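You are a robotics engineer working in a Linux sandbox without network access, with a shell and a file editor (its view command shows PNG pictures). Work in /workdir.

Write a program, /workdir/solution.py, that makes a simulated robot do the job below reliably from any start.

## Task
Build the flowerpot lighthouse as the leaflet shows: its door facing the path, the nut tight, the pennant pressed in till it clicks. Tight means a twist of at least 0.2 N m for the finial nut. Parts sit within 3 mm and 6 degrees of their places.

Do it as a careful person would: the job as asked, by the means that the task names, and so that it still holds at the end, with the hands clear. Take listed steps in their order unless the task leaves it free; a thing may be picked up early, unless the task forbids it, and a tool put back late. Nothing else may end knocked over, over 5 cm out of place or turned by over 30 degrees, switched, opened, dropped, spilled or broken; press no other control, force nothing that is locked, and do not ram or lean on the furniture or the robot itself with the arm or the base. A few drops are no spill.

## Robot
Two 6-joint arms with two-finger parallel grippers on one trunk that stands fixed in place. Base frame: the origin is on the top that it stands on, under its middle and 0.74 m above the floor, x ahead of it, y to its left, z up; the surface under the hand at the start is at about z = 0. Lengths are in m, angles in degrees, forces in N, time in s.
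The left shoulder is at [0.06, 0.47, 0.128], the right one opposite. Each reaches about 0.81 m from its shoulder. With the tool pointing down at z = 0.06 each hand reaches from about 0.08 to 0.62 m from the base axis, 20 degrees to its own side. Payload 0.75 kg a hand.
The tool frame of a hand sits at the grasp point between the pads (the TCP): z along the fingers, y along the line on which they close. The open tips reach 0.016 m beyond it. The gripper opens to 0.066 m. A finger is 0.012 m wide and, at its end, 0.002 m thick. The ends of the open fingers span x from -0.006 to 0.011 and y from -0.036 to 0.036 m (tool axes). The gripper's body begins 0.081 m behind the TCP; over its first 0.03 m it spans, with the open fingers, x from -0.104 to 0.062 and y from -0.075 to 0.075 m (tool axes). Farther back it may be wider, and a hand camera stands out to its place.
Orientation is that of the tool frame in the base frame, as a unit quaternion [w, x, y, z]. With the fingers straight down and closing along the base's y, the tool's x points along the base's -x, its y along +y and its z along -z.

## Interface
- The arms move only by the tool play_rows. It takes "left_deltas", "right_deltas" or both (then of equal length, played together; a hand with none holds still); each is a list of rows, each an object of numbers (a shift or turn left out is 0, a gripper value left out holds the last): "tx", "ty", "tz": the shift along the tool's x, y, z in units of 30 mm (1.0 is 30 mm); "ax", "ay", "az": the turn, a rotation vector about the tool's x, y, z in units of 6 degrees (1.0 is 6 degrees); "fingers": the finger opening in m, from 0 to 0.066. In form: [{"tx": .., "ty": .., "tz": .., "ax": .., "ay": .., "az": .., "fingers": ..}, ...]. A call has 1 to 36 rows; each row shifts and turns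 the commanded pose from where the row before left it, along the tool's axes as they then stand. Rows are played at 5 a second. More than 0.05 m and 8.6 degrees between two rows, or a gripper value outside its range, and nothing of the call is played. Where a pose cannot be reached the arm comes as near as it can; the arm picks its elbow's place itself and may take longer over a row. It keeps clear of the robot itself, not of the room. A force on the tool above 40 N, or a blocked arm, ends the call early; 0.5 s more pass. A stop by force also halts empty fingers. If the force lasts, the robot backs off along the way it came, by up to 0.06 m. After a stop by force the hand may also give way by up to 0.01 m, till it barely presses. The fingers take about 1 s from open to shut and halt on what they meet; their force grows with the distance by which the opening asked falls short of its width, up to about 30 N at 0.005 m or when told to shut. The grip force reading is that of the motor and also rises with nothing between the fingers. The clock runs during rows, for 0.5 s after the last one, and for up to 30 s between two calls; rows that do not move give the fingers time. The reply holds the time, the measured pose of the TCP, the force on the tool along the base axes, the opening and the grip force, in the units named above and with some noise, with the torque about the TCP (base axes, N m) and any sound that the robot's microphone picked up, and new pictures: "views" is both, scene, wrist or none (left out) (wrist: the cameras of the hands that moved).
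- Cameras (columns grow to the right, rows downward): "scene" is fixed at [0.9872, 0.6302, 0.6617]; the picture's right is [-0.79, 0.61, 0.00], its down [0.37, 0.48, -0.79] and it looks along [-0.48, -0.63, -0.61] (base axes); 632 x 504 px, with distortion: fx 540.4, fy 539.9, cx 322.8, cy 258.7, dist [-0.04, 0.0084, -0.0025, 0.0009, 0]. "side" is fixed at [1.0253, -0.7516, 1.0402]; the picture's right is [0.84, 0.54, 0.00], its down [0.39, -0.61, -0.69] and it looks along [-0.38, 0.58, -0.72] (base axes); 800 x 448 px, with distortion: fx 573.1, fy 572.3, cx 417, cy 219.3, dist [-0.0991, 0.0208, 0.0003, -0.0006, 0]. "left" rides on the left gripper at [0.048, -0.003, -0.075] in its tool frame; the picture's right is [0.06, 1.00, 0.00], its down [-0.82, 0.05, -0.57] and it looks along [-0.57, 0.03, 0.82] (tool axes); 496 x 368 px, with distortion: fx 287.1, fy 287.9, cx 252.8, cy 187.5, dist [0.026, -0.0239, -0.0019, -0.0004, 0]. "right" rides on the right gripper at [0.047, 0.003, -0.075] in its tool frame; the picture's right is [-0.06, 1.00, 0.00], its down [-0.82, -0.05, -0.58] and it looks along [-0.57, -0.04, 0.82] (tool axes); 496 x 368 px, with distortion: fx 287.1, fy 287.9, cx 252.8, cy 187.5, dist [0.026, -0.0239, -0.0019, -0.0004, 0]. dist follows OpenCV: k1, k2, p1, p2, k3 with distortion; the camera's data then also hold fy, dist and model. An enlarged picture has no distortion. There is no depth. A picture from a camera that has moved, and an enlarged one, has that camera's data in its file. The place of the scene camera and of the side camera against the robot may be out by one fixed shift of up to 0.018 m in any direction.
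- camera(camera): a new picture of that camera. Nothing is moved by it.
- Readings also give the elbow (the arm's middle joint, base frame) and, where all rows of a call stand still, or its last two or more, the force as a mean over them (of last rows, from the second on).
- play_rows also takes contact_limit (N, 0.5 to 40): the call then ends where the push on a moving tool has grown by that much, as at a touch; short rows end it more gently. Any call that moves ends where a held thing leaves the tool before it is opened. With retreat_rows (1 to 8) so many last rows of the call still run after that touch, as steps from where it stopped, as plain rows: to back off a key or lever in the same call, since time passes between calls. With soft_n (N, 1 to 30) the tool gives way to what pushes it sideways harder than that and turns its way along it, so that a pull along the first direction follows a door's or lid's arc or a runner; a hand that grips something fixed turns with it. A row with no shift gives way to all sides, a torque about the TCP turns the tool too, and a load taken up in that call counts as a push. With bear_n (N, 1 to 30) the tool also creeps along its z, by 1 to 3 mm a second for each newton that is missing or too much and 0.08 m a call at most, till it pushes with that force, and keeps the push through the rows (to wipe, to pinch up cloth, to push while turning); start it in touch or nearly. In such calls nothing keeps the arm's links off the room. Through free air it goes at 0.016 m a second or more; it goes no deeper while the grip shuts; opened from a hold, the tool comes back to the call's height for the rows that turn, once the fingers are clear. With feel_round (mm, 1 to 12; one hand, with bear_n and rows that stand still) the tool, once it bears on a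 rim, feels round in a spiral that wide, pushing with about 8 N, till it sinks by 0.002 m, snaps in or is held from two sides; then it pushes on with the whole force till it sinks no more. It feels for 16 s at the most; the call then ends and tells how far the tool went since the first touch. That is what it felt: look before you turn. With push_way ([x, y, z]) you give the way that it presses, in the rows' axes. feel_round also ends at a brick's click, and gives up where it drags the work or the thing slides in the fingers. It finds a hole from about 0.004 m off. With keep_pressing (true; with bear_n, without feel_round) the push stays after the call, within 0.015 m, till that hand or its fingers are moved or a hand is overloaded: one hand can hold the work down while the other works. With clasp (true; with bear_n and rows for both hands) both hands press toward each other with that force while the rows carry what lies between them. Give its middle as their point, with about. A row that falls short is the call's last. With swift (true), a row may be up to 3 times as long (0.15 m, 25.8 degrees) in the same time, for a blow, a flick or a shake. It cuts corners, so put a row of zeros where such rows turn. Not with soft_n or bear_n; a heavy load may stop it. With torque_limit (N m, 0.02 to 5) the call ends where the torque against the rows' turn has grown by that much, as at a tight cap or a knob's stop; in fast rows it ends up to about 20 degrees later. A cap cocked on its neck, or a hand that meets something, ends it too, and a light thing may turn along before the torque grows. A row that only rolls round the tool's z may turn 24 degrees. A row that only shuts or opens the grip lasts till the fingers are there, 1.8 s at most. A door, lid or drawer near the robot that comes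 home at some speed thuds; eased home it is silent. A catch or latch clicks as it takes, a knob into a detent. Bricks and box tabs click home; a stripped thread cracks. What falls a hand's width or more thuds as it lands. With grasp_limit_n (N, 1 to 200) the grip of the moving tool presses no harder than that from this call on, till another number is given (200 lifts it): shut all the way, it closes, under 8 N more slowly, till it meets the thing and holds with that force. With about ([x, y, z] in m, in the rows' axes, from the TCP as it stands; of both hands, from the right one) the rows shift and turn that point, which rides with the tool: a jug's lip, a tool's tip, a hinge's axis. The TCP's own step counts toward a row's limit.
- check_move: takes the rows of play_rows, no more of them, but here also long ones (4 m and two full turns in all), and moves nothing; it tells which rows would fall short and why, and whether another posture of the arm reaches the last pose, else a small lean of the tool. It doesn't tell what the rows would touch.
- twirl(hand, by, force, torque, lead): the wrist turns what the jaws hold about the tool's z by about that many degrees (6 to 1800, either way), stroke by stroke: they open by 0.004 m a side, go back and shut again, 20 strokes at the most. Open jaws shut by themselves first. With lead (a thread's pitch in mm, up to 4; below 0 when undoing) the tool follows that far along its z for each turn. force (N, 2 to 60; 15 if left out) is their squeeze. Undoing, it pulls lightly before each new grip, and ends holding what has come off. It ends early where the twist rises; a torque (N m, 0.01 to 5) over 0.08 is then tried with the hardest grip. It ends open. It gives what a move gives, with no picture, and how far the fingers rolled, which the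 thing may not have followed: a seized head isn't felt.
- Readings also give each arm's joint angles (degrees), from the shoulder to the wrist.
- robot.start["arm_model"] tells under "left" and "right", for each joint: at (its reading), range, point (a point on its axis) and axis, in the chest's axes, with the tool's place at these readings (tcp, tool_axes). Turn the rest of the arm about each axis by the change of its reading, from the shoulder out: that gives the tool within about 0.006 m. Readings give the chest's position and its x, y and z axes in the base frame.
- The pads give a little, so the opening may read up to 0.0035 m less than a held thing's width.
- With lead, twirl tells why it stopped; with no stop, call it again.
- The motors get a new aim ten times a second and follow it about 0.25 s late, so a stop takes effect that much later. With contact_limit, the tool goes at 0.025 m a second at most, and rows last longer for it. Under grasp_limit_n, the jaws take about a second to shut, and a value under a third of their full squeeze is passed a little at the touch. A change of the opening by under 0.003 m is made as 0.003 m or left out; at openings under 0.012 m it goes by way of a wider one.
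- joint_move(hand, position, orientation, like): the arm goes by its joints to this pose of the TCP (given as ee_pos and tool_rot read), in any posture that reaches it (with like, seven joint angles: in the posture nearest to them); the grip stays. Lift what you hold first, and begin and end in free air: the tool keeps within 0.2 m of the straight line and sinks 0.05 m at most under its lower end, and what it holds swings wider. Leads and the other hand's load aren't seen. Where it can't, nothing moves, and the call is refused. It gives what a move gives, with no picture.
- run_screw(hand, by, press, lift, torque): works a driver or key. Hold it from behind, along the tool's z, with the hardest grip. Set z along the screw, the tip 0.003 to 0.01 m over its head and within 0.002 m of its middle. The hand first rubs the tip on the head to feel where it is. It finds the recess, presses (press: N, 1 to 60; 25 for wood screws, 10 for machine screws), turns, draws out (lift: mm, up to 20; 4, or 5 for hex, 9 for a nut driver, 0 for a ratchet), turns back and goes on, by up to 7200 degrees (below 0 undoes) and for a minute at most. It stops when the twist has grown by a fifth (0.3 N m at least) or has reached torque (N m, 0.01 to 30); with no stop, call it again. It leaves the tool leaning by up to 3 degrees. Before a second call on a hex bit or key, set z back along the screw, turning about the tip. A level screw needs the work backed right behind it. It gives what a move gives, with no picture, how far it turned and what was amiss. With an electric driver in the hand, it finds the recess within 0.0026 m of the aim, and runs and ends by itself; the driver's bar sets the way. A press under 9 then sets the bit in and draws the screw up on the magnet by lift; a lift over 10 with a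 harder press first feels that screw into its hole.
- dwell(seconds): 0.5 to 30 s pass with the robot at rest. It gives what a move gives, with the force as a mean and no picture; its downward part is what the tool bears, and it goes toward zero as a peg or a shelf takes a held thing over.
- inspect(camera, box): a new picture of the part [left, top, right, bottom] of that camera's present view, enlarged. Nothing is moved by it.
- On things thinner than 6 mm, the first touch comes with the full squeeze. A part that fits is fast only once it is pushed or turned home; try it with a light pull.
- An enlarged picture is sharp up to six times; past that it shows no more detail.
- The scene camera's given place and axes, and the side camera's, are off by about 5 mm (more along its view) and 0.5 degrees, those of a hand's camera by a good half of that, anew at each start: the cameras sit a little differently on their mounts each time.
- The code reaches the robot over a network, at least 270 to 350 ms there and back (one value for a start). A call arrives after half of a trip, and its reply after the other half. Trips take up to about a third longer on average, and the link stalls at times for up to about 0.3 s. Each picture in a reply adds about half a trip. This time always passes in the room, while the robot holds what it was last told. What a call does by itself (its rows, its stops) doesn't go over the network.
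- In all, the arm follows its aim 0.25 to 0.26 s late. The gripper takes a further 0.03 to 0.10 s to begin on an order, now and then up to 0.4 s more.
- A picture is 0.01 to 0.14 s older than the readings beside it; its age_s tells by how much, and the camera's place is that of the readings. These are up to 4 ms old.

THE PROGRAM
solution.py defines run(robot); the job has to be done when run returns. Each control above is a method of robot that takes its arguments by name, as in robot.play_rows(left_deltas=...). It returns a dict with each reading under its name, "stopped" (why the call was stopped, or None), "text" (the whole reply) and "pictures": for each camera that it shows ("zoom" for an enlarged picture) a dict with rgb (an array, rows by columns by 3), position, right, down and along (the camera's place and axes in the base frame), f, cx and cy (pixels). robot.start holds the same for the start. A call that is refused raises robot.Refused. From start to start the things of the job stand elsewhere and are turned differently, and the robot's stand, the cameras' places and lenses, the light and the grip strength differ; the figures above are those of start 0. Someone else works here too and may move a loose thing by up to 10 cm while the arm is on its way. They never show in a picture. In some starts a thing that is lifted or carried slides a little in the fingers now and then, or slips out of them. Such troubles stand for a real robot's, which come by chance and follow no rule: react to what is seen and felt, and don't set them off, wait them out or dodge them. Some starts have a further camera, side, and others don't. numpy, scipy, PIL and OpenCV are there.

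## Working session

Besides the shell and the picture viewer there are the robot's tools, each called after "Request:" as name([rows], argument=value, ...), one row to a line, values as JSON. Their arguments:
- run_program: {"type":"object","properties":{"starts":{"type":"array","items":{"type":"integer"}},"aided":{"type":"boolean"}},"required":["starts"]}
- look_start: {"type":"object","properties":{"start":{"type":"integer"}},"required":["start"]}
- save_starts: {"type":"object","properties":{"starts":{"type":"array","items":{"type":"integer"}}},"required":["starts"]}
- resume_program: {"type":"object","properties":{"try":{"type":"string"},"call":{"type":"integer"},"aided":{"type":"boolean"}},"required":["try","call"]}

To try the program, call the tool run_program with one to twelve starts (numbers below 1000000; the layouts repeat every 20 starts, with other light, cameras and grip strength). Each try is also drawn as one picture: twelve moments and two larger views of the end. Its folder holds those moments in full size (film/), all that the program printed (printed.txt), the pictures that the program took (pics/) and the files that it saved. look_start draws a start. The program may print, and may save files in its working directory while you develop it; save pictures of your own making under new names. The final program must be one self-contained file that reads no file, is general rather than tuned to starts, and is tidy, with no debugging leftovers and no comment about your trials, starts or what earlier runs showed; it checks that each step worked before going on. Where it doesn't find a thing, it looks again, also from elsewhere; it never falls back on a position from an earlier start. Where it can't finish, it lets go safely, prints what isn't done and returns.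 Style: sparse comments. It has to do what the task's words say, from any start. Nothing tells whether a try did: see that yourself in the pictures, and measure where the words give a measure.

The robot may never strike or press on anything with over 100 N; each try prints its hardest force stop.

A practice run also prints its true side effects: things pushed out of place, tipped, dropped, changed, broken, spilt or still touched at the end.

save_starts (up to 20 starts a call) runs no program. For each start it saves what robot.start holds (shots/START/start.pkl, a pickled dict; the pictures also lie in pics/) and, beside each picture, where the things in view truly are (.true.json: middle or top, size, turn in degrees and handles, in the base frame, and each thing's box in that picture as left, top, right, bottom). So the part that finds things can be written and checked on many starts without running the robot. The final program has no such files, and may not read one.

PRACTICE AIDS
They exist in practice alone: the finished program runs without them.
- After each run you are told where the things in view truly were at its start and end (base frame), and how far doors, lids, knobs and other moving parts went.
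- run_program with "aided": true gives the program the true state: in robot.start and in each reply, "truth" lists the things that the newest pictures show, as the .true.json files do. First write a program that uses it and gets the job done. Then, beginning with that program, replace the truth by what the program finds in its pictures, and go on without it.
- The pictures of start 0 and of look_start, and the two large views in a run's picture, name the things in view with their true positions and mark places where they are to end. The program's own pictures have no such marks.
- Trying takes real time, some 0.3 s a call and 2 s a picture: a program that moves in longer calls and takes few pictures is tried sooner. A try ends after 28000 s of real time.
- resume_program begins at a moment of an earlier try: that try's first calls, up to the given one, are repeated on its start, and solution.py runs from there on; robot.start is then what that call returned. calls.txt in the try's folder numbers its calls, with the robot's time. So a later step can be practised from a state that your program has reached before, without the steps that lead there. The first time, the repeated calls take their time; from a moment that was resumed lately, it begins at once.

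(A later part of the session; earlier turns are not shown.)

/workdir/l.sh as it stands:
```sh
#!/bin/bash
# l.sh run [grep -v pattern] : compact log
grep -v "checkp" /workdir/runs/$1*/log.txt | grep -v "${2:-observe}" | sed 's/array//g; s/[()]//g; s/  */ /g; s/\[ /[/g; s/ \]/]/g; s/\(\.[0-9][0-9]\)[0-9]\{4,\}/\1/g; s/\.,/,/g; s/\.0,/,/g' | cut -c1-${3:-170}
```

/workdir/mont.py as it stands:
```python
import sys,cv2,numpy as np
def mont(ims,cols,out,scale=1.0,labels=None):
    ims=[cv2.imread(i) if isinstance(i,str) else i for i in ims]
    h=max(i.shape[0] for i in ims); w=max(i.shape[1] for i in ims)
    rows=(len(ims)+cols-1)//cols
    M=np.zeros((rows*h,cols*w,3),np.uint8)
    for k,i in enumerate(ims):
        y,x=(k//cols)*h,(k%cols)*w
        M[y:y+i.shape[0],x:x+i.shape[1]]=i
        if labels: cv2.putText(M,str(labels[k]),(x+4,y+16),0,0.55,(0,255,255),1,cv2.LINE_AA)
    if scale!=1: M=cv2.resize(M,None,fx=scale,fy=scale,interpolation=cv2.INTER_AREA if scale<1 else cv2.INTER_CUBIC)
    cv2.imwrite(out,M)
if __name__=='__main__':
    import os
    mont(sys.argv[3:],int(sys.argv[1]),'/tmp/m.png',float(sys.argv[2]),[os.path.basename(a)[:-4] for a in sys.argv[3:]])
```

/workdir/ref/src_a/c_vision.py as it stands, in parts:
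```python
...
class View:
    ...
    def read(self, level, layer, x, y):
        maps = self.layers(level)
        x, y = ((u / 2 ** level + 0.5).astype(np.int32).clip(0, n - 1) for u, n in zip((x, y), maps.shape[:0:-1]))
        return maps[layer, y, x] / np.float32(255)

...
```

Request:
run_program(starts=[4010,4011,4012,4013,4014,4015,4016,4017,4018,4019], aided=false)

```text
start 4010: the program ran to its end; ended at 1887 s after 831 calls; force stops 0; side effects: none; picture: runs/049_start4010/film.png
truly, at the start (base frame, m): lighthouse base middle [0.497, -0.003, 0.116], turned 88.0 degrees; large tower pot middle [0.63, -0.346, 0.04], turned 2.0 degrees; medium tower pot middle [0.431, -0.295, 0.036], turned -99.0 degrees; small tower pot middle [0.516, -0.163, 0.032], turned -3.0 degrees; wooden spacer middle [0.511, -0.358, 0.028], turned -32.0 degrees; wooden spacer middle [0.652, -0.148, 0.019], turned -61.0 degrees; gallery saucer middle [0.388, 0.263, 0.016], turned 11.0 degrees; lamp bead middle [0.332, 0.342, 0.011], turned 63.0 degrees; lantern tube middle [0.563, 0.137, 0.022], turned -132.0 degrees; lantern roof middle [0.444, 0.162, 0.019], turned -67.0 degrees; toy hut middle [0.612, 0.216, 0.029], turned -75.0 degrees; toy tree middle [0.644, 0.281, 0.04], turned -142.0 degrees; finial nut middle [0.434, 0.403, 0.017], turned 172.0 degrees; blue pennant middle [0.556, 0.323, 0.013], turned -145.0 degrees; leaflet middle [0.213, -0.036, 0.133], turned 84.0 degrees; ware board middle [0.513, 0.269, 0.012], turned 90.0 degrees
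truly, at the end (base frame, m): lighthouse base middle [0.405, -0.005, 0.116], turned 172.0 degrees; large tower pot middle [0.406, -0.005, 0.055], turned 172.0 degrees; medium tower pot middle [0.406, -0.005, 0.102], turned 31.0 degrees; small tower pot middle [0.406, -0.006, 0.149], turned 59.0 degrees; wooden spacer middle [0.405, -0.005, 0.105], turned 104.0 degrees; wooden spacer middle [0.406, -0.006, 0.148], turned -52.0 degrees; gallery saucer middle [0.406, -0.005, 0.179], turned 79.0 degrees; lamp bead middle [0.406, -0.005, 0.188], turned -111.0 degrees; lantern tube middle [0.406, -0.005, 0.193], turned -159.0 degrees; lantern roof middle [0.406, -0.006, 0.213], turned -6.0 degrees; toy hut middle [0.337, 0.017, 0.044], turned 172.0 degrees; toy tree middle [0.477, 0.003, 0.043], turned 162.0 degrees; finial nut middle [0.405, -0.005, 0.236], turned 53.0 degrees; blue pennant middle [0.394, -0.004, 0.262], turned 173.0 degrees; tea towel middle [0.317, 0.554, 0.018], its own corners [[0.324, 0.541, 0.001], [0.37, 0.646, 0.005], [0.361, 0.639, 0.014], [0.209, 0.478, 0.001]], 30% lying open; ware board middle [0.513, 0.268, 0.012], turned 90.0 degrees
cpu 276.822826857

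start 4011: the program ran to its end; ended at 397 s after 169 calls; force stops 0; side effects: none; picture: runs/049_start4011/film.png
truly, at the start (base frame, m): lighthouse base middle [0.472, -0.104, 0.116], turned 90.0 degrees; large tower pot middle [0.43, -0.315, 0.04], turned -44.0 degrees; medium tower pot middle [0.489, -0.473, 0.036], turned -87.0 degrees; small tower pot middle [0.617, -0.327, 0.032], turned -43.0 degrees; wooden spacer middle [0.534, -0.376, 0.028], turned -120.0 degrees; wooden spacer middle [0.602, -0.479, 0.028], turned -154.0 degrees; gallery saucer middle [0.376, 0.151, 0.016], turned 5.0 degrees; lamp bead middle [0.385, 0.244, 0.02], turned 131.0 degrees; lantern tube middle [0.425, 0.036, 0.021], turned -168.0 degrees; lantern roof middle [0.582, 0.285, 0.019], turned 96.0 degrees; toy hut middle [0.549, 0.029, 0.024], turned -76.0 degrees; toy tree middle [0.538, 0.213, 0.04], turned 98.0 degrees; finial nut middle [0.432, 0.303, 0.017], turned 70.0 degrees; blue pennant middle [0.48, 0.049, 0.01], turned -51.0 degrees; leaflet middle [0.196, -0.087, 0.133], turned 83.0 degrees; ware board middle [0.5, 0.17, 0.012], turned 90.0 degrees
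truly, at the end (base frame, m): lighthouse base middle [0.398, -0.102, 0.116], turned 80.0 degrees; large tower pot middle [0.43, -0.315, 0.04], turned -44.0 degrees; medium tower pot middle [0.489, -0.473, 0.036], turned -87.0 degrees; small tower pot middle [0.617, -0.327, 0.032], turned -43.0 degrees; wooden spacer middle [0.534, -0.376, 0.028], turned -120.0 degrees; wooden spacer middle [0.602, -0.479, 0.028], turned -154.0 degrees; gallery saucer middle [0.376, 0.151, 0.016], turned 5.0 degrees; lamp bead middle [0.385, 0.244, 0.02], turned 131.0 degrees; lantern tube middle [0.425, 0.036, 0.021], turned -168.0 degrees; lantern roof middle [0.582, 0.285, 0.019], turned 96.0 degrees; toy hut middle [0.423, -0.034, 0.044], turned -100.0 degrees; toy tree middle [0.403, -0.174, 0.043], turned 159.0 degrees; finial nut middle [0.432, 0.303, 0.017], turned 69.0 degrees; blue pennant middle [0.48, 0.049, 0.01], turned -51.0 degrees; tea towel middle [0.317, 0.454, 0.018], its own corners [[0.324, 0.44, 0.001], [0.37, 0.546, 0.005], [0.362, 0.539, 0.014], [0.209, 0.378, 0.001]], 30% lying open; ware board middle [0.488, -0.388, 0.005], turned 91.0 degrees
no clear way for the right arm
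no clear way for the right arm
no clear way for the right arm
no clear way for the right arm
no clear way for the right arm
dev limit: picks
 of the above exception, another exception occurred:

Traceback (most recent call last):
  File "solution.py", line 2417, in run
    try: dev_main(PX[0])
         ~~~~~~~~^^^^^^^
  File "solution.py", line 2457, in dev_main
    limited(); real_run(robot)
               ~~~~~~~~^^^^^^^
  File "solution.py", line 2314, in run
    builder.recover()
    ~~~~~~~~~~~~~~~^^
  File "solution.py", line 2450, in r
    if picks['t']>LIMIT['troubles']: raise RuntimeError('dev limit: troubles')
                                     ^^^^^^^^^^^^^^^^^^^^^^^^^^^^^^^^^^^^^^^^^
RuntimeError: dev limit: troubles

cpu 153.507852339

start 4012: the program ran to its end; ended at 2064 s after 961 calls; force stops 0; side effects: none; picture: runs/049_start4012/film.png
truly, at the start (base frame, m): lighthouse base middle [0.538, -0.1, 0.116], turned -142.0 degrees; large tower pot middle [0.511, -0.279, 0.04], turned -86.0 degrees; medium tower pot middle [0.507, -0.478, 0.036], turned -171.0 degrees; small tower pot middle [0.61, -0.334, 0.032], turned -148.0 degrees; wooden spacer middle [0.596, -0.25, 0.028], turned -86.0 degrees; wooden spacer middle [0.655, -0.256, 0.028], turned -60.0 degrees; gallery saucer middle [0.44, 0.112, 0.016], turned 0.0 degrees; lamp bead middle [0.423, 0.27, 0.02], turned -129.0 degrees; lantern tube middle [0.698, 0.205, 0.025], turned -178.0 degrees; lantern roof middle [0.562, 0.18, 0.019], turned 96.0 degrees; toy hut middle [0.605, 0.117, 0.029], turned -54.0 degrees; toy tree middle [0.631, 0.227, 0.04], turned -126.0 degrees; finial nut middle [0.489, 0.192, 0.022], turned 166.0 degrees; blue pennant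 middle [0.608, 0.295, 0.008], turned -64.0 degrees; leaflet middle [0.236, -0.065, 0.133], turned 89.0 degrees; ware board middle [0.562, 0.175, 0.012], turned 96.0 degrees
truly, at the end (base frame, m): lighthouse base middle [0.46, -0.028, 0.116], turned -177.0 degrees; large tower pot middle [0.46, -0.028, 0.055], turned -179.0 degrees; medium tower pot middle [0.46, -0.028, 0.102], turned -25.0 degrees; small tower pot middle [0.459, -0.028, 0.149], turned -121.0 degrees; wooden spacer middle [0.46, -0.028, 0.105], turned -62.0 degrees; wooden spacer middle [0.46, -0.028, 0.148], turned -38.0 degrees; gallery saucer middle [0.46, -0.028, 0.179], turned 63.0 degrees; lamp bead middle [0.46, -0.029, 0.188], turned 85.0 degrees; lantern tube middle [0.46, -0.028, 0.193], turned 136.0 degrees; lantern roof middle [0.461, -0.028, 0.213], turned 125.0 degrees; toy hut middle [0.389, -0.02, 0.044], turned -178.0 degrees; toy tree middle [0.529, -0.007, 0.043], turned -166.0 degrees; finial nut middle [0.46, -0.028, 0.236], turned 109.0 degrees; blue pennant middle [0.448, -0.029, 0.262], turned -178.0 degrees; tea towel middle [0.367, 0.454, 0.018], its own corners [[0.374, 0.44, 0.001], [0.42, 0.546, 0.005], [0.412, 0.539, 0.014], [0.259, 0.378, 0.001]], 30% lying open; ware board middle [0.544, -0.364, 0.005], turned 95.0 degrees
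the left arm stopped: stopped in row 8 (left hand): the held thing left the tool; the commanded pose is now the measured one
cpu 283.44105002500004

start 4013: the program ran to its end; ended at 1822 s after 833 calls; force stops 0; side effects: none; picture: runs/049_start4013/film.png
truly, at the start (base frame, m): lighthouse base middle [0.476, -0.087, 0.116], turned 163.0 degrees; large tower pot middle [0.656, -0.422, 0.038], turned 15.0 degrees; medium tower pot middle [0.463, -0.438, 0.036], turned 175.0 degrees; small tower pot middle [0.624, -0.315, 0.032], turned 32.0 degrees; wooden spacer middle [0.548, -0.276, 0.028], turned -89.0 degrees; wooden spacer middle [0.542, -0.464, 0.028], turned -64.0 degrees; gallery saucer middle [0.39, 0.171, 0.016], turned -132.0 degrees; lamp bead middle [0.263, 0.131, 0.011], turned -110.0 degrees; lantern tube middle [0.651, 0.123, 0.022], turned -92.0 degrees; lantern roof middle [0.469, 0.08, 0.019], turned 167.0 degrees; toy hut middle [0.566, 0.301, 0.026], turned 151.0 degrees; toy tree middle [0.456, 0.282, 0.04], turned 70.0 degrees; finial nut middle [0.563, 0.217, 0.022], turned -94.0 degrees; blue pennant middle [0.621, 0.278, 0.013], turned -108.0 degrees; leaflet middle [0.187, -0.124, 0.133], turned 89.0 degrees; ware board middle [0.499, -0.391, 0.005], turned 92.0 degrees
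truly, at the end (base frame, m): lighthouse base middle [0.396, -0.032, 0.116], turned 170.0 degrees; large tower pot middle [0.396, -0.032, 0.055], turned 169.0 degrees; medium tower pot middle [0.396, -0.032, 0.102], turned -157.0 degrees; small tower pot middle [0.396, -0.032, 0.149], turned 39.0 degrees; wooden spacer middle [0.396, -0.032, 0.105], turned -77.0 degrees; wooden spacer middle [0.396, -0.033, 0.148], turned -41.0 degrees; gallery saucer middle [0.396, -0.032, 0.179], turned -60.0 degrees; lamp bead middle [0.396, -0.032, 0.188], turned -19.0 degrees; lantern tube middle [0.397, -0.033, 0.193], turned -164.0 degrees; lantern roof middle [0.397, -0.032, 0.213], turned -163.0 degrees; toy hut middle [0.328, -0.008, 0.044], turned -10.0 degrees; toy tree middle [0.468, -0.027, 0.043], turned -111.0 degrees; finial nut middle [0.396, -0.032, 0.236], turned -24.0 degrees; blue pennant middle [0.384, -0.03, 0.262], turned 169.0 degrees; tea towel middle [0.317, 0.454, 0.018], its own corners [[0.324, 0.44, 0.001], [0.37, 0.546, 0.005], [0.362, 0.539, 0.014], [0.209, 0.378, 0.001]], 30% lying open; ware board middle [0.499, -0.391, 0.005], turned 92.0 degrees
no clear way for the right arm
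cpu 267.01606283399997

start 4014: the program ran to its end; ended at 1839 s after 833 calls; force stops 0; side effects: none; picture: runs/049_start4014/film.png
truly, at the start (base frame, m): lighthouse base middle [0.471, -0.038, 0.116], turned -178.0 degrees; large tower pot middle [0.442, -0.237, 0.04], turned -62.0 degrees; medium tower pot middle [0.486, -0.388, 0.036], turned -38.0 degrees; small tower pot middle [0.647, -0.428, 0.029], turned -137.0 degrees; wooden spacer middle [0.635, -0.29, 0.028], turned 48.0 degrees; wooden spacer middle [0.565, -0.379, 0.028], turned 176.0 degrees; gallery saucer middle [0.398, 0.144, 0.016], turned 63.0 degrees; lamp bead middle [0.317, 0.251, 0.011], turned 162.0 degrees; lantern tube middle [0.598, 0.314, 0.025], turned 60.0 degrees; lantern roof middle [0.637, 0.119, 0.019], turned -120.0 degrees; toy hut middle [0.638, 0.24, 0.029], turned 156.0 degrees; toy tree middle [0.48, 0.321, 0.031], turned 126.0 degrees; finial nut middle [0.534, 0.233, 0.022], turned -140.0 degrees; blue pennant middle [0.535, 0.162, 0.013], turned 112.0 degrees; leaflet middle [0.232, -0.054, 0.133], turned 92.0 degrees; ware board middle [0.507, 0.197, 0.012], turned 94.0 degrees
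truly, at the end (base frame, m): lighthouse base middle [0.415, -0.033, 0.116], turned 93.0 degrees; large tower pot middle [0.415, -0.033, 0.055], turned 94.0 degrees; medium tower pot middle [0.416, -0.033, 0.102], turned 113.0 degrees; small tower pot middle [0.415, -0.033, 0.149], turned -91.0 degrees; wooden spacer middle [0.416, -0.033, 0.105], turned 64.0 degrees; wooden spacer middle [0.416, -0.033, 0.148], turned -167.0 degrees; gallery saucer middle [0.416, -0.033, 0.179], turned 155.0 degrees; lamp bead middle [0.416, -0.032, 0.188], turned -113.0 degrees; lantern tube middle [0.415, -0.033, 0.193], turned -71.0 degrees; lantern roof middle [0.416, -0.033, 0.213], turned -152.0 degrees; toy hut middle [0.423, 0.039, 0.044], turned 93.0 degrees; toy tree middle [0.437, -0.102, 0.043], turned -122.0 degrees; finial nut middle [0.415, -0.033, 0.236], turned 162.0 degrees; blue pennant middle [0.415, -0.021, 0.262], turned 94.0 degrees; tea towel middle [0.317, 0.504, 0.018], its own corners [[0.324, 0.49, 0.001], [0.37, 0.596, 0.005], [0.362, 0.589, 0.014], [0.209, 0.428, 0.001]], 30% lying open; ware board middle [0.496, -0.321, 0.005], turned 88.0 degrees
cpu 296.306045817

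start 4015: the program ran to its end; ended at 1900 s after 818 calls; force stops 0; side effects: none; picture: runs/049_start4015/film.png
truly, at the start (base frame, m): lighthouse base middle [0.502, -0.1, 0.116], turned -3.0 degrees; large tower pot middle [0.429, -0.447, 0.04], turned -42.0 degrees; medium tower pot middle [0.651, -0.466, 0.032], turned -133.0 degrees; small tower pot middle [0.633, -0.315, 0.032], turned -22.0 degrees; wooden spacer middle [0.436, -0.361, 0.028], turned -76.0 degrees; wooden spacer middle [0.592, -0.383, 0.028], turned -65.0 degrees; gallery saucer middle [0.421, 0.112, 0.016], turned 178.0 degrees; lamp bead middle [0.364, 0.272, 0.02], turned -108.0 degrees; lantern tube middle [0.655, 0.147, 0.021], turned -175.0 degrees; lantern roof middle [0.591, 0.271, 0.019], turned -71.0 degrees; toy hut middle [0.424, 0.325, 0.016], turned 98.0 degrees; toy tree middle [0.426, 0.226, 0.04], turned 73.0 degrees; finial nut middle [0.614, 0.064, 0.022], turned 61.0 degrees; blue pennant middle [0.55, 0.026, 0.004], turned -66.0 degrees; leaflet middle [0.193, -0.08, 0.133], turned 88.0 degrees; ware board middle [0.5, 0.17, 0.012], turned 90.0 degrees
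truly, at the end (base frame, m): lighthouse base middle [0.405, -0.075, 0.116], turned 79.0 degrees; large tower pot middle [0.405, -0.075, 0.055], turned 78.0 degrees; medium tower pot middle [0.405, -0.075, 0.102], turned -92.0 degrees; small tower pot middle [0.405, -0.076, 0.149], turned -24.0 degrees; wooden spacer middle [0.405, -0.075, 0.105], turned -54.0 degrees; wooden spacer middle [0.405, -0.075, 0.148], turned -33.0 degrees; gallery saucer middle [0.405, -0.075, 0.179], turned -132.0 degrees; lamp bead middle [0.405, -0.076, 0.188], turned -45.0 degrees; lantern tube middle [0.404, -0.076, 0.193], turned 119.0 degrees; lantern roof middle [0.405, -0.076, 0.213], turned -58.0 degrees; toy hut middle [0.43, -0.008, 0.044], turned -101.0 degrees; toy tree middle [0.409, -0.148, 0.043], turned -15.0 degrees; finial nut middle [0.405, -0.075, 0.236], turned 86.0 degrees; blue pennant middle [0.407, -0.064, 0.262], turned 77.0 degrees; tea towel middle [0.317, 0.454, 0.018], its own corners [[0.324, 0.44, 0.001], [0.37, 0.546, 0.005], [0.362, 0.539, 0.014], [0.209, 0.378, 0.001]], 30% lying open; ware board middle [0.503, -0.352, 0.005], turned 89.0 degrees
the pennant is not between the fingers
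cpu 301.111765438

start 4016: the program ran to its end; ended at 1912 s after 858 calls; force stops 0; side effects: none; picture: runs/049_start4016/film.png
truly, at the start (base frame, m): lighthouse base middle [0.537, -0.012, 0.116], turned 161.0 degrees; large tower pot middle [0.52, -0.281, 0.04], turned -12.0 degrees; medium tower pot middle [0.425, -0.33, 0.036], turned 90.0 degrees; small tower pot middle [0.619, -0.353, 0.032], turned 17.0 degrees; wooden spacer middle [0.594, -0.189, 0.028], turned -84.0 degrees; wooden spacer middle [0.457, -0.401, 0.019], turned 100.0 degrees; gallery saucer middle [0.368, 0.361, 0.016], turned 6.0 degrees; lamp bead middle [0.415, 0.289, 0.02], turned -107.0 degrees; lantern tube middle [0.49, 0.178, 0.025], turned 88.0 degrees; lantern roof middle [0.496, 0.268, 0.019], turned 5.0 degrees; toy hut middle [0.613, 0.333, 0.029], turned -171.0 degrees; toy tree middle [0.536, 0.344, 0.04], turned -24.0 degrees; finial nut middle [0.547, 0.207, 0.022], turned -156.0 degrees; blue pennant middle [0.591, 0.2, 0.013], turned 126.0 degrees; leaflet middle [0.189, -0.011, 0.133], turned 83.0 degrees; leaflet middle [0.121, 0.93, 0.133], turned 90.0 degrees
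truly, at the end (base frame, m): lighthouse base middle [0.434, 0.002, 0.116], turned -170.0 degrees; large tower pot middle [0.434, 0.003, 0.055], turned -169.0 degrees; medium tower pot middle [0.435, 0.002, 0.102], turned -134.0 degrees; small tower pot middle [0.434, 0.002, 0.149], turned 58.0 degrees; wooden spacer middle [0.434, 0.002, 0.148], turned -72.0 degrees; wooden spacer middle [0.434, 0.002, 0.105], turned 23.0 degrees; gallery saucer middle [0.434, 0.002, 0.179], turned -99.0 degrees; lamp bead middle [0.435, 0.002, 0.188], turned 90.0 degrees; lantern tube middle [0.434, 0.002, 0.193], turned -20.0 degrees; lantern roof middle [0.434, 0.002, 0.213], turned -142.0 degrees; toy hut middle [0.363, 0.002, 0.044], turned -170.0 degrees; toy tree middle [0.5, 0.033, 0.043], turned -87.0 degrees; finial nut middle [0.434, 0.002, 0.236], turned 158.0 degrees; blue pennant middle [0.423, 0.001, 0.262], turned -170.0 degrees; tea towel middle [0.317, 0.554, 0.018], its own corners [[0.324, 0.54, 0.001], [0.37, 0.646, 0.005], [0.362, 0.639, 0.014], [0.209, 0.478, 0.001]], 30% lying open; ware board middle [0.492, 0.253, 0.012], turned 88.0 degrees
the large is not where it should be
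cpu 237.008181222

start 4017: the program ran to its end; ended at 1949 s after 925 calls; force stops 0; side effects: none; picture: runs/049_start4017/film.png
truly, at the start (base frame, m): lighthouse base middle [0.57, 0.045, 0.116], turned 159.0 degrees; large tower pot middle [0.656, -0.252, 0.038], turned 46.0 degrees; medium tower pot middle [0.467, -0.24, 0.036], turned -94.0 degrees; small tower pot middle [0.657, -0.142, 0.029], turned -16.0 degrees; wooden spacer middle [0.535, -0.273, 0.028], turned 139.0 degrees; wooden spacer middle [0.46, -0.311, 0.028], turned -46.0 degrees; gallery saucer middle [0.365, 0.358, 0.016], turned 73.0 degrees; lamp bead middle [0.349, 0.428, 0.011], turned -43.0 degrees; lantern tube middle [0.646, 0.204, 0.021], turned -33.0 degrees; lantern roof middle [0.486, 0.225, 0.019], turned 21.0 degrees; toy hut middle [0.595, 0.435, 0.029], turned 132.0 degrees; toy tree middle [0.499, 0.438, 0.04], turned 11.0 degrees; finial nut middle [0.454, 0.351, 0.022], turned -132.0 degrees; blue pennant middle [0.519, 0.282, 0.013], turned 171.0 degrees; ware board middle [0.503, 0.332, 0.012], turned 90.0 degrees; tea towel middle [0.317, 0.604, 0.018], its own corners [[0.324, 0.59, 0.001], [0.37, 0.696, 0.005], [0.362, 0.689, 0.014], [0.209, 0.528, 0.001]], 30% lying open
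truly, at the end (base frame, m): lighthouse base middle [0.449, 0.007, 0.116], turned -168.0 degrees; large tower pot middle [0.449, 0.006, 0.055], turned -168.0 degrees; medium tower pot middle [0.449, 0.006, 0.102], turned 10.0 degrees; small tower pot middle [0.449, 0.006, 0.149], turned 3.0 degrees; wooden spacer middle [0.449, 0.007, 0.148], turned -120.0 degrees; wooden spacer middle [0.449, 0.007, 0.105], turned -116.0 degrees; gallery saucer middle [0.449, 0.007, 0.179], turned -80.0 degrees; lamp bead middle [0.449, 0.006, 0.188], turned -136.0 degrees; lantern tube middle [0.448, 0.006, 0.193], turned -66.0 degrees; lantern roof middle [0.449, 0.006, 0.213], turned 100.0 degrees; toy hut middle [0.377, 0.004, 0.044], turned 12.0 degrees; toy tree middle [0.514, 0.039, 0.043], turned -132.0 degrees; finial nut middle [0.449, 0.007, 0.236], turned -107.0 degrees; blue pennant middle [0.438, 0.004, 0.262], turned -167.0 degrees; tea towel middle [0.317, 0.604, 0.018], its own corners [[0.324, 0.59, 0.001], [0.37, 0.696, 0.005], [0.362, 0.689, 0.014], [0.209, 0.528, 0.001]], 30% lying open; ware board middle [0.503, 0.332, 0.012], turned 90.0 degrees
the left arm stopped: stopped in row 7 (left hand): the held thing left the tool; the commanded pose is now the measured one
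cpu 236.66136104199998

start 4018: the program ran to its end; ended at 1885 s after 901 calls; force stops 0; side effects: none; picture: runs/049_start4018/film.png
truly, at the start (base frame, m): lighthouse base middle [0.529, 0.008, 0.116], turned 160.0 degrees; large tower pot middle [0.424, -0.248, 0.04], turned 139.0 degrees; medium tower pot middle [0.447, -0.36, 0.036], turned -91.0 degrees; small tower pot middle [0.625, -0.265, 0.032], turned 161.0 degrees; wooden spacer middle [0.599, -0.41, 0.009], turned 179.0 degrees; wooden spacer middle [0.587, -0.178, 0.028], turned -1.0 degrees; gallery saucer middle [0.34, 0.305, 0.012], turned -97.0 degrees; lamp bead middle [0.323, 0.371, 0.011], turned -47.0 degrees; lantern tube middle [0.546, 0.398, 0.023], turned -102.0 degrees; lantern roof middle [0.442, 0.165, 0.019], turned 35.0 degrees; toy hut middle [0.625, 0.176, 0.029], turned 26.0 degrees; toy tree middle [0.638, 0.349, 0.04], turned 144.0 degrees; finial nut middle [0.509, 0.117, 0.011], turned 146.0 degrees; blue pennant middle [0.437, 0.281, 0.013], turned 83.0 degrees; leaflet middle [0.214, 0.011, 0.133], turned 91.0 degrees; ware board middle [0.5, 0.27, 0.012], turned 90.0 degrees
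truly, at the end (base frame, m): lighthouse base middle [0.425, 0.013, 0.116], turned 166.0 degrees; large tower pot middle [0.425, 0.014, 0.055], turned 165.0 degrees; medium tower pot middle [0.426, 0.014, 0.102], turned 148.0 degrees; small tower pot middle [0.425, 0.013, 0.149], turned 154.0 degrees; wooden spacer middle [0.426, 0.014, 0.148], turned -86.0 degrees; wooden spacer middle [0.426, 0.014, 0.105], turned -2.0 degrees; gallery saucer middle [0.425, 0.013, 0.179], turned -161.0 degrees; lamp bead middle [0.425, 0.013, 0.188], turned 118.0 degrees; lantern tube middle [0.425, 0.013, 0.193], turned 136.0 degrees; lantern roof middle [0.426, 0.013, 0.213], turned 86.0 degrees; toy hut middle [0.359, 0.043, 0.044], turned -14.0 degrees; toy tree middle [0.497, 0.013, 0.043], turned 64.0 degrees; finial nut middle [0.425, 0.013, 0.236], turned -74.0 degrees; blue pennant middle [0.414, 0.016, 0.262], turned 167.0 degrees; tea towel middle [0.317, 0.554, 0.018], its own corners [[0.324, 0.54, 0.001], [0.37, 0.646, 0.005], [0.362, 0.639, 0.014], [0.209, 0.478, 0.001]], 30% lying open; ware board middle [0.5, 0.27, 0.012], turned 90.0 degrees
the right arm stopped: stopped in row 5 (right hand): the held thing left the tool; the commanded pose is now the measured one
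cpu 297.22757043099995

start 4019: the program ran to its end; ended at 593 s after 256 calls; force stops 2, the hardest at 42 N; side effects: none; picture: runs/049_start4019/film.png
truly, at the start (base frame, m): lighthouse base middle [0.578, -0.087, 0.116], turned 144.0 degrees; large tower pot middle [0.479, -0.32, 0.04], turned 95.0 degrees; medium tower pot middle [0.488, -0.434, 0.036], turned 95.0 degrees; small tower pot middle [0.625, -0.48, 0.032], turned -114.0 degrees; wooden spacer middle [0.641, -0.392, 0.028], turned -31.0 degrees; wooden spacer middle [0.562, -0.409, 0.028], turned -172.0 degrees; gallery saucer middle [0.465, 0.095, 0.016], turned 90.0 degrees; lamp bead middle [0.442, 0.178, 0.02], turned 49.0 degrees; lantern tube middle [0.55, 0.095, 0.025], turned 90.0 degrees; lantern roof middle [0.574, 0.176, 0.019], turned -99.0 degrees; toy hut middle [0.684, 0.074, 0.029], turned -89.0 degrees; toy tree middle [0.664, 0.241, 0.04], turned 80.0 degrees; finial nut middle [0.586, 0.304, 0.017], turned 1.0 degrees; blue pennant middle [0.502, 0.177, 0.013], turned 61.0 degrees; leaflet middle [0.281, 0.0, 0.133], turned 89.0 degrees; ware board middle [0.558, -0.368, 0.005], turned 95.0 degrees
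truly, at the end (base frame, m): lighthouse base middle [0.496, -0.036, 0.116], turned 177.0 degrees; large tower pot middle [0.202, -0.284, 0.034], turned -142.0 degrees; medium tower pot middle [0.488, -0.434, 0.036], turned 95.0 degrees; small tower pot middle [0.625, -0.48, 0.032], turned -114.0 degrees; wooden spacer middle [0.641, -0.392, 0.028], turned -31.0 degrees; wooden spacer middle [0.562, -0.409, 0.028], turned -172.0 degrees; gallery saucer middle [0.465, 0.095, 0.016], turned 90.0 degrees; lamp bead middle [0.442, 0.178, 0.02], turned 49.0 degrees; lantern tube middle [0.55, 0.095, 0.025], turned 90.0 degrees; lantern roof middle [0.574, 0.176, 0.019], turned -99.0 degrees; toy hut middle [0.426, -0.02, 0.044], turned 177.0 degrees; toy tree middle [0.567, -0.023, 0.043], turned 61.0 degrees; finial nut middle [0.586, 0.304, 0.017], turned 1.0 degrees; blue pennant middle [0.502, 0.178, 0.013], turned 61.0 degrees; tea towel middle [0.367, 0.454, 0.018], its own corners [[0.374, 0.44, 0.001], [0.42, 0.546, 0.005], [0.412, 0.539, 0.014], [0.259, 0.378, 0.001]], 30% lying open; ware board middle [0.558, -0.368, 0.005], turned 95.0 degrees
the base is not where it should be
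the right arm stopped: stopped in row 14 (right hand): the force on the tool passed its limit at 41 N (the readings are from after the stop); the commanded pose is now the measured one
no clear way for the right arm
the right arm stopped: stopped in row 8 (right hand): the force on the tool passed its limit at 42 N (the readings are from after the stop); the commanded pose is now the measured one
no clear way for the right arm
no clear way for the right arm
dev limit: troubles
 of the above exception, another exception occurred:

Traceback (most recent call last):
  File "solution.py", line 2417, in run
    try: dev_main(PX[0])
         ~~~~~~~~^^^^^^^
  File "solution.py", line 2457, in dev_main
    limited(); real_run(robot)
               ~~~~~~~~^^^^^^^
  File "solution.py", line 2314, in run
    builder.recover()
    ~~~~~~~~~~~~~~~^^
  File "solution.py", line 2450, in r
    if picks['t']>LIMIT['troubles']: raise RuntimeError('dev limit: troubles')
                                     ^^^^^^^^^^^^^^^^^^^^^^^^^^^^^^^^^^^^^^^^^
RuntimeError: dev limit: troubles

cpu 183.373255247
```

```bash
cd /workdir; ./l.sh 049_start4011 'search\|learn\|fingers\|observe' 230 | tail -32 | head -24; echo ======; ./l.sh 049_start4019 'search\|learn\|fingers\|File\|\^\^' 230 | awk '/DONE hut/{p=1} p' | head -70
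```

```text
 self.persistself.mount
 ~~~~~~~~~~~~^^^^^^^^^^^^
 File "solution.py", line 1924, in persist
 return job
 File "solution.py", line 1956, in mount
 self.movestep, part
 ~~~~~~~~~^^^^^^^^^^^^
 File "solution.py", line 2043, in move
 self.pickpart, plan
 ~~~~~~~~~^^^^^^^^^^^^
 File "solution.py", line 2446, in p
 if picks[part]>LIMIT['picks']: raise RuntimeError'dev limit: picks'
 ^^^^^^^^^^^^^^^^^^^^^^^^^^^^^^^^^^^^^^
RuntimeError: dev limit: picks

During handling of the above exception, another exception occurred:

Traceback most recent call last:
 File "solution.py", line 2417, in run
 try: dev_mainPX[0]
 ~~~~~~~~^^^^^^^
 File "solution.py", line 2457, in dev_main
 limited; real_runrobot
 ~~~~~~~~^^^^^^^
======
[145 348s] DONE hut [0.2 -0.6 -0.1] 0.92 179.36
[148 348s] door 0.72 90
[148 348s] PLAN large right 1.7 lean 75 0 54.0 280 280 [496.8 -34.6 24.4]
[153 369s] observe1 right {'large': 0.76} moved [1.8 -0.3 0.1 0.3 -0.1 -0.2]
[153 369s] door 0.72 -1
[155 374s] at grasp [0. 0.4 0.6 -0.1 0.1 0.] [-0.8 -0.3 -0.6]
[156 376s] shut 58.0 56.0 [-2.3 -0.7 1.4] 12.8
[161 388s] observe1 right {'large': 0.78, 'base': 0.61} moved [-0.5 -0.8 -1. -0.7 0. 0.3]
[161 388s] seen [-1.9 1.4 72.6] 0.82 [3. 1.6 0.5]
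[167 398s] observe1 right {'large': 0.79, 'base': 0.8} moved [-0.8 -0. -1. -0.3 -0.1 0.3]
[167 398s] seen [0.5 -0.6 3.8] 0.40 [1. 0.6 -1.6]
[170 402s] observe1 right {'large': 0.79, 'base': 0.81} moved [-0.2 -0. -0.6 -0. -0. -0.1]
[170 402s] seen [0.3 -0.2 -3.8] 0.81 [0.9 0.2 2.1]
[171 406s] !! ['stops so far: 1, the hardest at 41 N', 'stopped in row 14 right hand: the force on the tool passed its limit at 41 N the readings are from after the stop; the commanded pose is now the measured one'] stopped in row
[172 408s] !! ['stops so far: 1, the hardest at 41 N'] None
[172 408s] TROUBLE the right arm stopped: stopped in row 14 right hand: the force on the tool passed its limit at 41 N the readings are from after the stop; the commanded pose is now the measured one ['persist', 'mount', 'move', '
[173 409s] !! ['stops so far: 1, the hardest at 41 N'] None
[174 410s] !! ['stops so far: 1, the hardest at 41 N'] None
[175 412s] !! ['stops so far: 1, the hardest at 41 N'] None
[176 414s] !! ['stops so far: 1, the hardest at 41 N'] None
[177 422s] !! ['stops so far: 1, the hardest at 41 N'] None
[178 424s] !! ['stops so far: 1, the hardest at 41 N'] None
[180 424s] observe7 right {'large': 0.3} moved [0. 0. 0. 0. 0. 0.]
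[181 429s] !! ['stops so far: 1, the hardest at 41 N'] None
[182 432s] !! ['stops so far: 1, the hardest at 41 N'] None
[183 433s] !! ['stops so far: 1, the hardest at 41 N'] None
[184 435s] !! ['stops so far: 1, the hardest at 41 N'] None
[185 438s] !! ['stops so far: 1, the hardest at 41 N'] None
[186 439s] !! ['stops so far: 1, the hardest at 41 N'] None
[187 446s] !! ['stops so far: 1, the hardest at 41 N'] None
[188 447s] !! ['stops so far: 1, the hardest at 41 N'] None
[189 447s] ALARM large 0.05 0.09 185
[190 447s] find large 0.11 [476.4 -319.1 34.4] 0 was [476.4 -319.1 34.4] []
[191 447s] find large 0.34 [346.7 -182.7 39.5] 24 was [476.4 -319.1 34.4] []
[201 447s] find large 0.52 [371.3 -29. 48.2] 57 was [476.4 -319.1 34.4] []
[202 466s] !! ['stops so far: 1, the hardest at 41 N'] None
[204 471s] !! ['stops so far: 1, the hardest at 41 N'] None
[206 476s] !! ['stops so far: 1, the hardest at 41 N'] None
[208 481s] !! ['stops so far: 1, the hardest at 41 N'] None
[209 485s] !! ['stops so far: 1, the hardest at 41 N'] None
[210 485s] find large 0.6 [207.5 -280.9 27.7] 109 was [476.4 -319.1 34.4] []
[212 485s] door 0.0 0
[212 485s] PLAN large right 2.6 lean 60 0 54.0 184 270 [496.8 -34.5 24.5]
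[213 505s] !! ['stops so far: 1, the hardest at 41 N'] None
[214 513s] !! ['stops so far: 1, the hardest at 41 N'] None
[215 516s] !! ['stops so far: 1, the hardest at 41 N'] None
[216 517s] !! ['stops so far: 1, the hardest at 41 N'] None
[218 517s] observe7 right {'large': 0.51} moved [-2.7 0.8 1.2 0.4 -0.4 -0.1]
[218 517s] door 0.0 0
[219 521s] !! ['stops so far: 1, the hardest at 41 N'] None
[220 523s] !! ['stops so far: 1, the hardest at 41 N'] None
[221 525s] !! ['stops so far: 1, the hardest at 41 N'] None
[221 525s] at grasp [0.1 0. -0.3 0.1 -0.1 0.4] [-0.1 -0.3 -0.5]
[222 527s] !! ['stops so far: 1, the hardest at 41 N'] None
[222 527s] shut 59.7 56.0 [-0.5 0.1 -1.2] 12.6
[223 530s] !! ['stops so far: 1, the hardest at 41 N'] None
[223 530s] TROUBLE no clear way for the right arm ['persist', 'mount', 'move', 'insert', 'travel', 'route']
[224 532s] !! ['stops so far: 1, the hardest at 41 N'] None
[225 533s] !! ['stops so far: 1, the hardest at 41 N'] None
[226 534s] !! ['stops so far: 1, the hardest at 41 N'] None
[227 537s] !! ['stops so far: 1, the hardest at 41 N'] None
[228 539s] !! ['stops so far: 1, the hardest at 41 N'] None
[230 539s] observe1 right {'large': 0.66} moved [-0.9 0.3 0.7 1.4 0.8 0.]
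[231 543s] !! ['stops so far: 1, the hardest at 41 N'] None
[232 546s] !! ['stops so far: 1, the hardest at 41 N'] None
[233 548s] !! ['stops so far: 2, the hardest at 42 N', 'stopped in row 8 right hand: the force on the tool passed its limit at 42 N the readings are from after the stop; the commanded pose is now the measured one'] stopped in row 
[234 549s] !! ['stops so far: 2, the hardest at 42 N'] None
[234 549s] TROUBLE the right arm stopped: stopped in row 8 right hand: the force on the tool passed its limit at 42 N the readings are from after the stop; the commanded pose is now the measured one ['persist', 'r', 'recover', 'gi
[235 550s] !! ['stops so far: 2, the hardest at 42 N'] None
[236 552s] !! ['stops so far: 2, the hardest at 42 N'] None
```

View /workdir/runs/049_start4019/film.png

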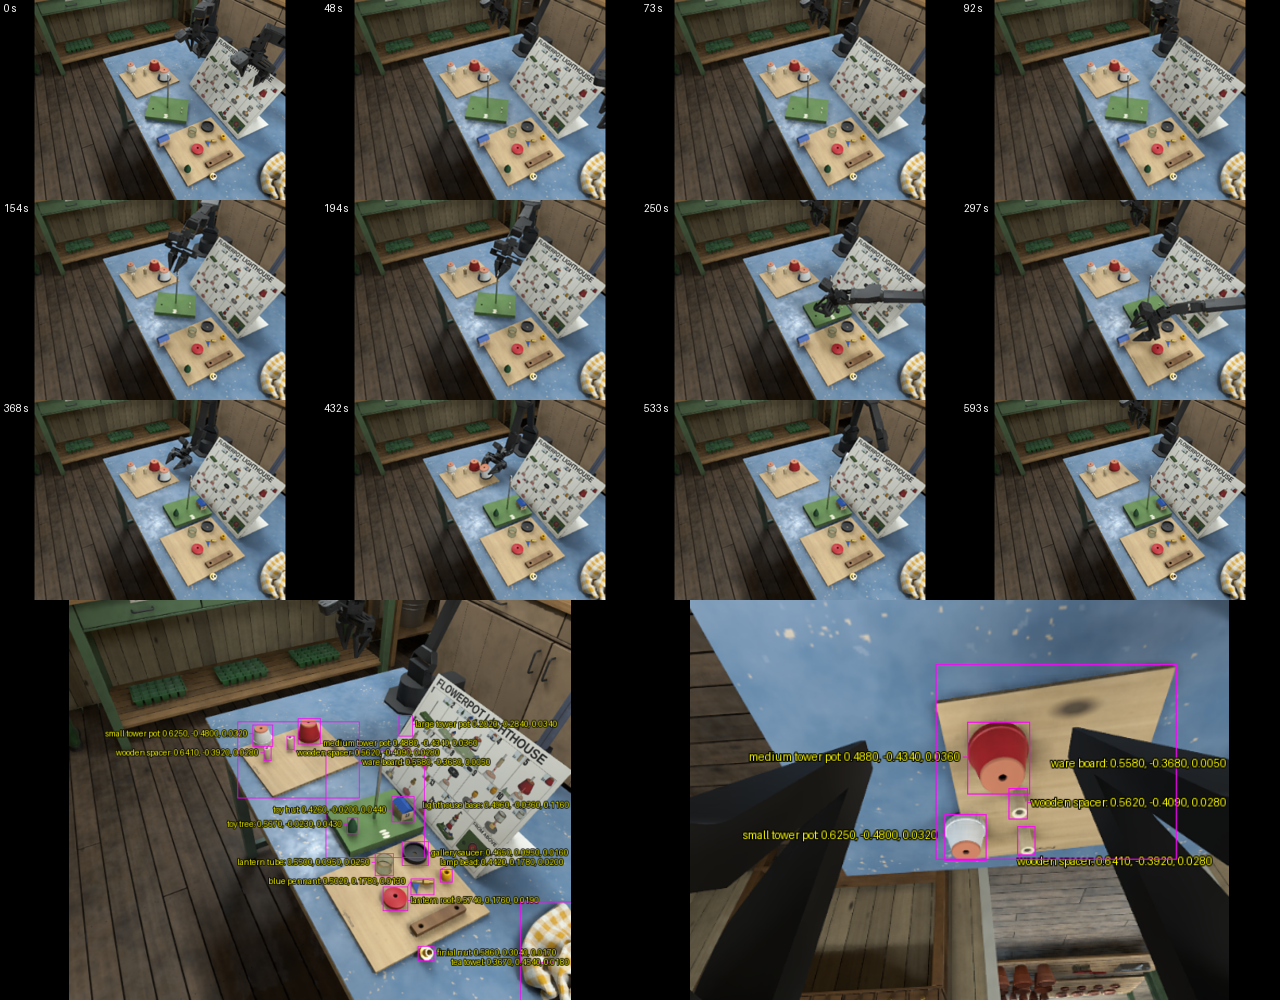

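```bash
cd /workdir && ./l.sh 049_start4011 'search\|learn\|fingers\|File\|\^\^\|  ~\|^ self\|^ return' 330 | grep -a '^\[' | head -8; ./l.sh 049_start4011 'search\|learn\|fingers\|File\|\^\^' 200 | grep -a '^\[' | awk '/DONE hut/{p=1} p' | head -14; echo; ./l.sh 049_start4013 'xxx' 200 | grep -a -B3 -A3 TROUBLE; python3 mont.py 3 0.8 runs/049_start4019/dbg/0167* runs/049_start4019/dbg/0170* runs/049_start4019/dbg/0180* >/dev/null; ls runs/049_start4011/dbg | head -30 | tr '\n' ' '
```

```text
[9 0s] surveyed ['base', 0.79, 0, 'board', 0.83, 0, 'board', 0.76, 0, 'leaflet', 0.45, 0, 'rack', 0.71, 0, 'large', 0.76, 0, 'medium', 0.83, 0, 'small', 0.73, 0, 'saucer', 0.82, 0, 'roof', 0.86, 0, 'hut', 0.84, 21, 'tree', 0.73, 0, 'bead', 0.74, 0, 'nut', 0.83, 25, 'pennant', 0.74, 89, 'spacer', 0.72, 0, 'spacer', 0.7, 0, 'tube'
[45 112s] again pennant [[0.48, 0.05, 0.02], 0.74, 0.31, [0.48, 0.05, 0.02], 0.74, 0.31, [0.47, 0.05, 0.01], 0.75, 0.72]
[45 112s] surveyed ['base', 0.83, 0, 'board', 0.88, 0, 'board', 0.83, 0, 'leaflet', 0.45, 0, 'rack', 0.77, 0, 'large', 0.77, 0, 'medium', 0.77, 0, 'small', 0.79, 0, 'saucer', 0.8, 0, 'roof', 0.85, 0, 'hut', 0.85, 22, 'tree', 0.74, 0, 'bead', 0.73, 0, 'nut', 0.8, 25, 'spacer', 0.67, 0, 'spacer', 0.69, 0, 'tube', 0.63, 18, 'clutte
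[47 112s] PLAN base right 0.2 lean 30 0 190.0 320 320 [387.4 -104.3 0.]
[51 146s] observe1 right {'base': 0.79} moved [0.7 0.3 -0.5 -0.1 -0.1 0.1]
[54 153s] at grasp [0.4 -0.5 -1.5 -0. -0.1 -0.1] [-0.1 -0.2 -0.1]
[55 155s] shut 7.6 7.8 [-0.3 -1.1 -0.4] 33.0
[57 160s] lifted [-0.3 0.5 -1. -0. 0.3 -0.1] [-0.2 -1.4 -7.]
[140 346s] DONE hut [0.6 -0. 0.1] 0.19 0.21
[143 346s] door 0.0 0
[143 346s] PLAN large right 1.7 lean 66 0 54.0 40 40 [388.8 -102.4 23.6]
[144 359s] TROUBLE no clear way for the right arm ['persist', 'mount', 'move', 'p', 'pick', 'approach', 'travel', 'route']
[149 362s] door 0.0 0
[149 362s] PLAN large right 1.7 lean 66 0 54.0 40 40 [388.8 -102.4 23.6]
[149 362s] TROUBLE no clear way for the right arm ['persist', 'mount', 'move', 'p', 'pick', 'approach', 'travel', 'route']
[154 370s] door 0.0 0
[154 370s] PLAN large right 1.7 lean 66 0 54.0 40 40 [388.8 -102.4 23.6]
[154 370s] TROUBLE no clear way for the right arm ['persist', 'mount', 'move', 'p', 'pick', 'approach', 'travel', 'route']
[159 377s] door 0.0 0
[159 377s] PLAN large right 1.7 lean 66 0 54.0 40 40 [388.8 -102.4 23.6]
[159 377s] TROUBLE no clear way for the right arm ['persist', 'mount', 'move', 'p', 'pick', 'approach', 'travel', 'route']
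[164 385s] door 0.0 0

[132 312s] door 0.0 30
[134 318s] at grasp [-0.9 -0.8 -0.8 -0. 0.4 -0.2] [-4.9 -1.1 0.1]
[135 320s] shut 60.69 56.0 [-2.3 0.9 -0.6] 12.8
[136 323s] TROUBLE no clear way for the right arm ['persist', 'mount', 'move', 'insert', 'travel', 'route']
[143 332s] observe1 right {'large': 0.82} moved [1.3 -0.1 -0.3 -0.1 0.5 -0.1]
[153 351s] door 0.0 0
[153 351s] PLAN large right 2.4 lean 47 0 54.0 10 280 [401.5 -47.6 23.1]
0009_survey0.jpg 0013_learn.jpg 0015_fingers.jpg 0017_fingers.jpg 0019_learn.jpg 0021_fingers.jpg 0023_fingers.jpg 0025_learn.jpg 0027_learn.jpg 0030_learn.jpg 0032_fingers.jpg 0034_fingers.jpg 0036_learn.jpg 0038_fingers.jpg 0040_fingers.jpg 0042_learn.jpg 0044_learn.jpg 0051_observe1.jpg 0065_observe1.jpg 0070_observe1.jpg 0078_observe1.jpg 0086_observe1.jpg 0091_observe1.jpg 0099_observe1.jpg 0104_observe1.jpg 0107_observe1.jpg 0112_observe1.jpg 0119_observe1.jpg 0126_observe1.jpg 0132_observe1.jpg 
```

```bash
cd /workdir && cat > dev/plunge.py <<'EOF'
import glob,re,collections,numpy as np
R=collections.defaultdict(list)
for f in sorted(glob.glob('runs/03[679]_*/log.txt')+glob.glob('runs/04[259]_*/log.txt')):
    L=open(f,errors='ignore').read().split('\n'); name=None; seen=[]
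    for l in L:
        if ' PLAN ' in l: name=l.split('PLAN ')[1].split()[0]; seen=[]
        if ' seen [' in l:
            v=[np.array(x.split(),float) for x in re.findall(r'\[([-\d. ]+)\]',l.split('seen')[1])]; seen.append((v[0][2],v[1][2],np.hypot(*v[0][:2])))
        if ' seat [' in l and len(seen)>1:
            R[name].append(seen[-1][0]); 
            for a,b in zip(seen[:-2],seen[1:-1]):
                if a[0]>1.5 and b[0]<a[0]-2 and a[0]<9 and b[0]<1.5: R[name+' (missed)'].append(b[0])
            seen=[]
for k,v in sorted(R.items()): print(k.ljust(18),len(v),np.percentile(v,[0,5,50,95,100]).round(1), np.sort(v)[-4:])
EOF
python3 dev/plunge.py
```

```text
Traceback (most recent call last):
  File "/workdir/dev/plunge.py", line 8, in <module>
    v=[np.array(x.split(),float) for x in re.findall(r'\[([-\d. ]+)\]',l.split('seen')[1])]; seen.append((v[0][2],v[1][2],np.hypot(*v[0][:2])))
                                                                                                          ~^^^
IndexError: list index out of range
```

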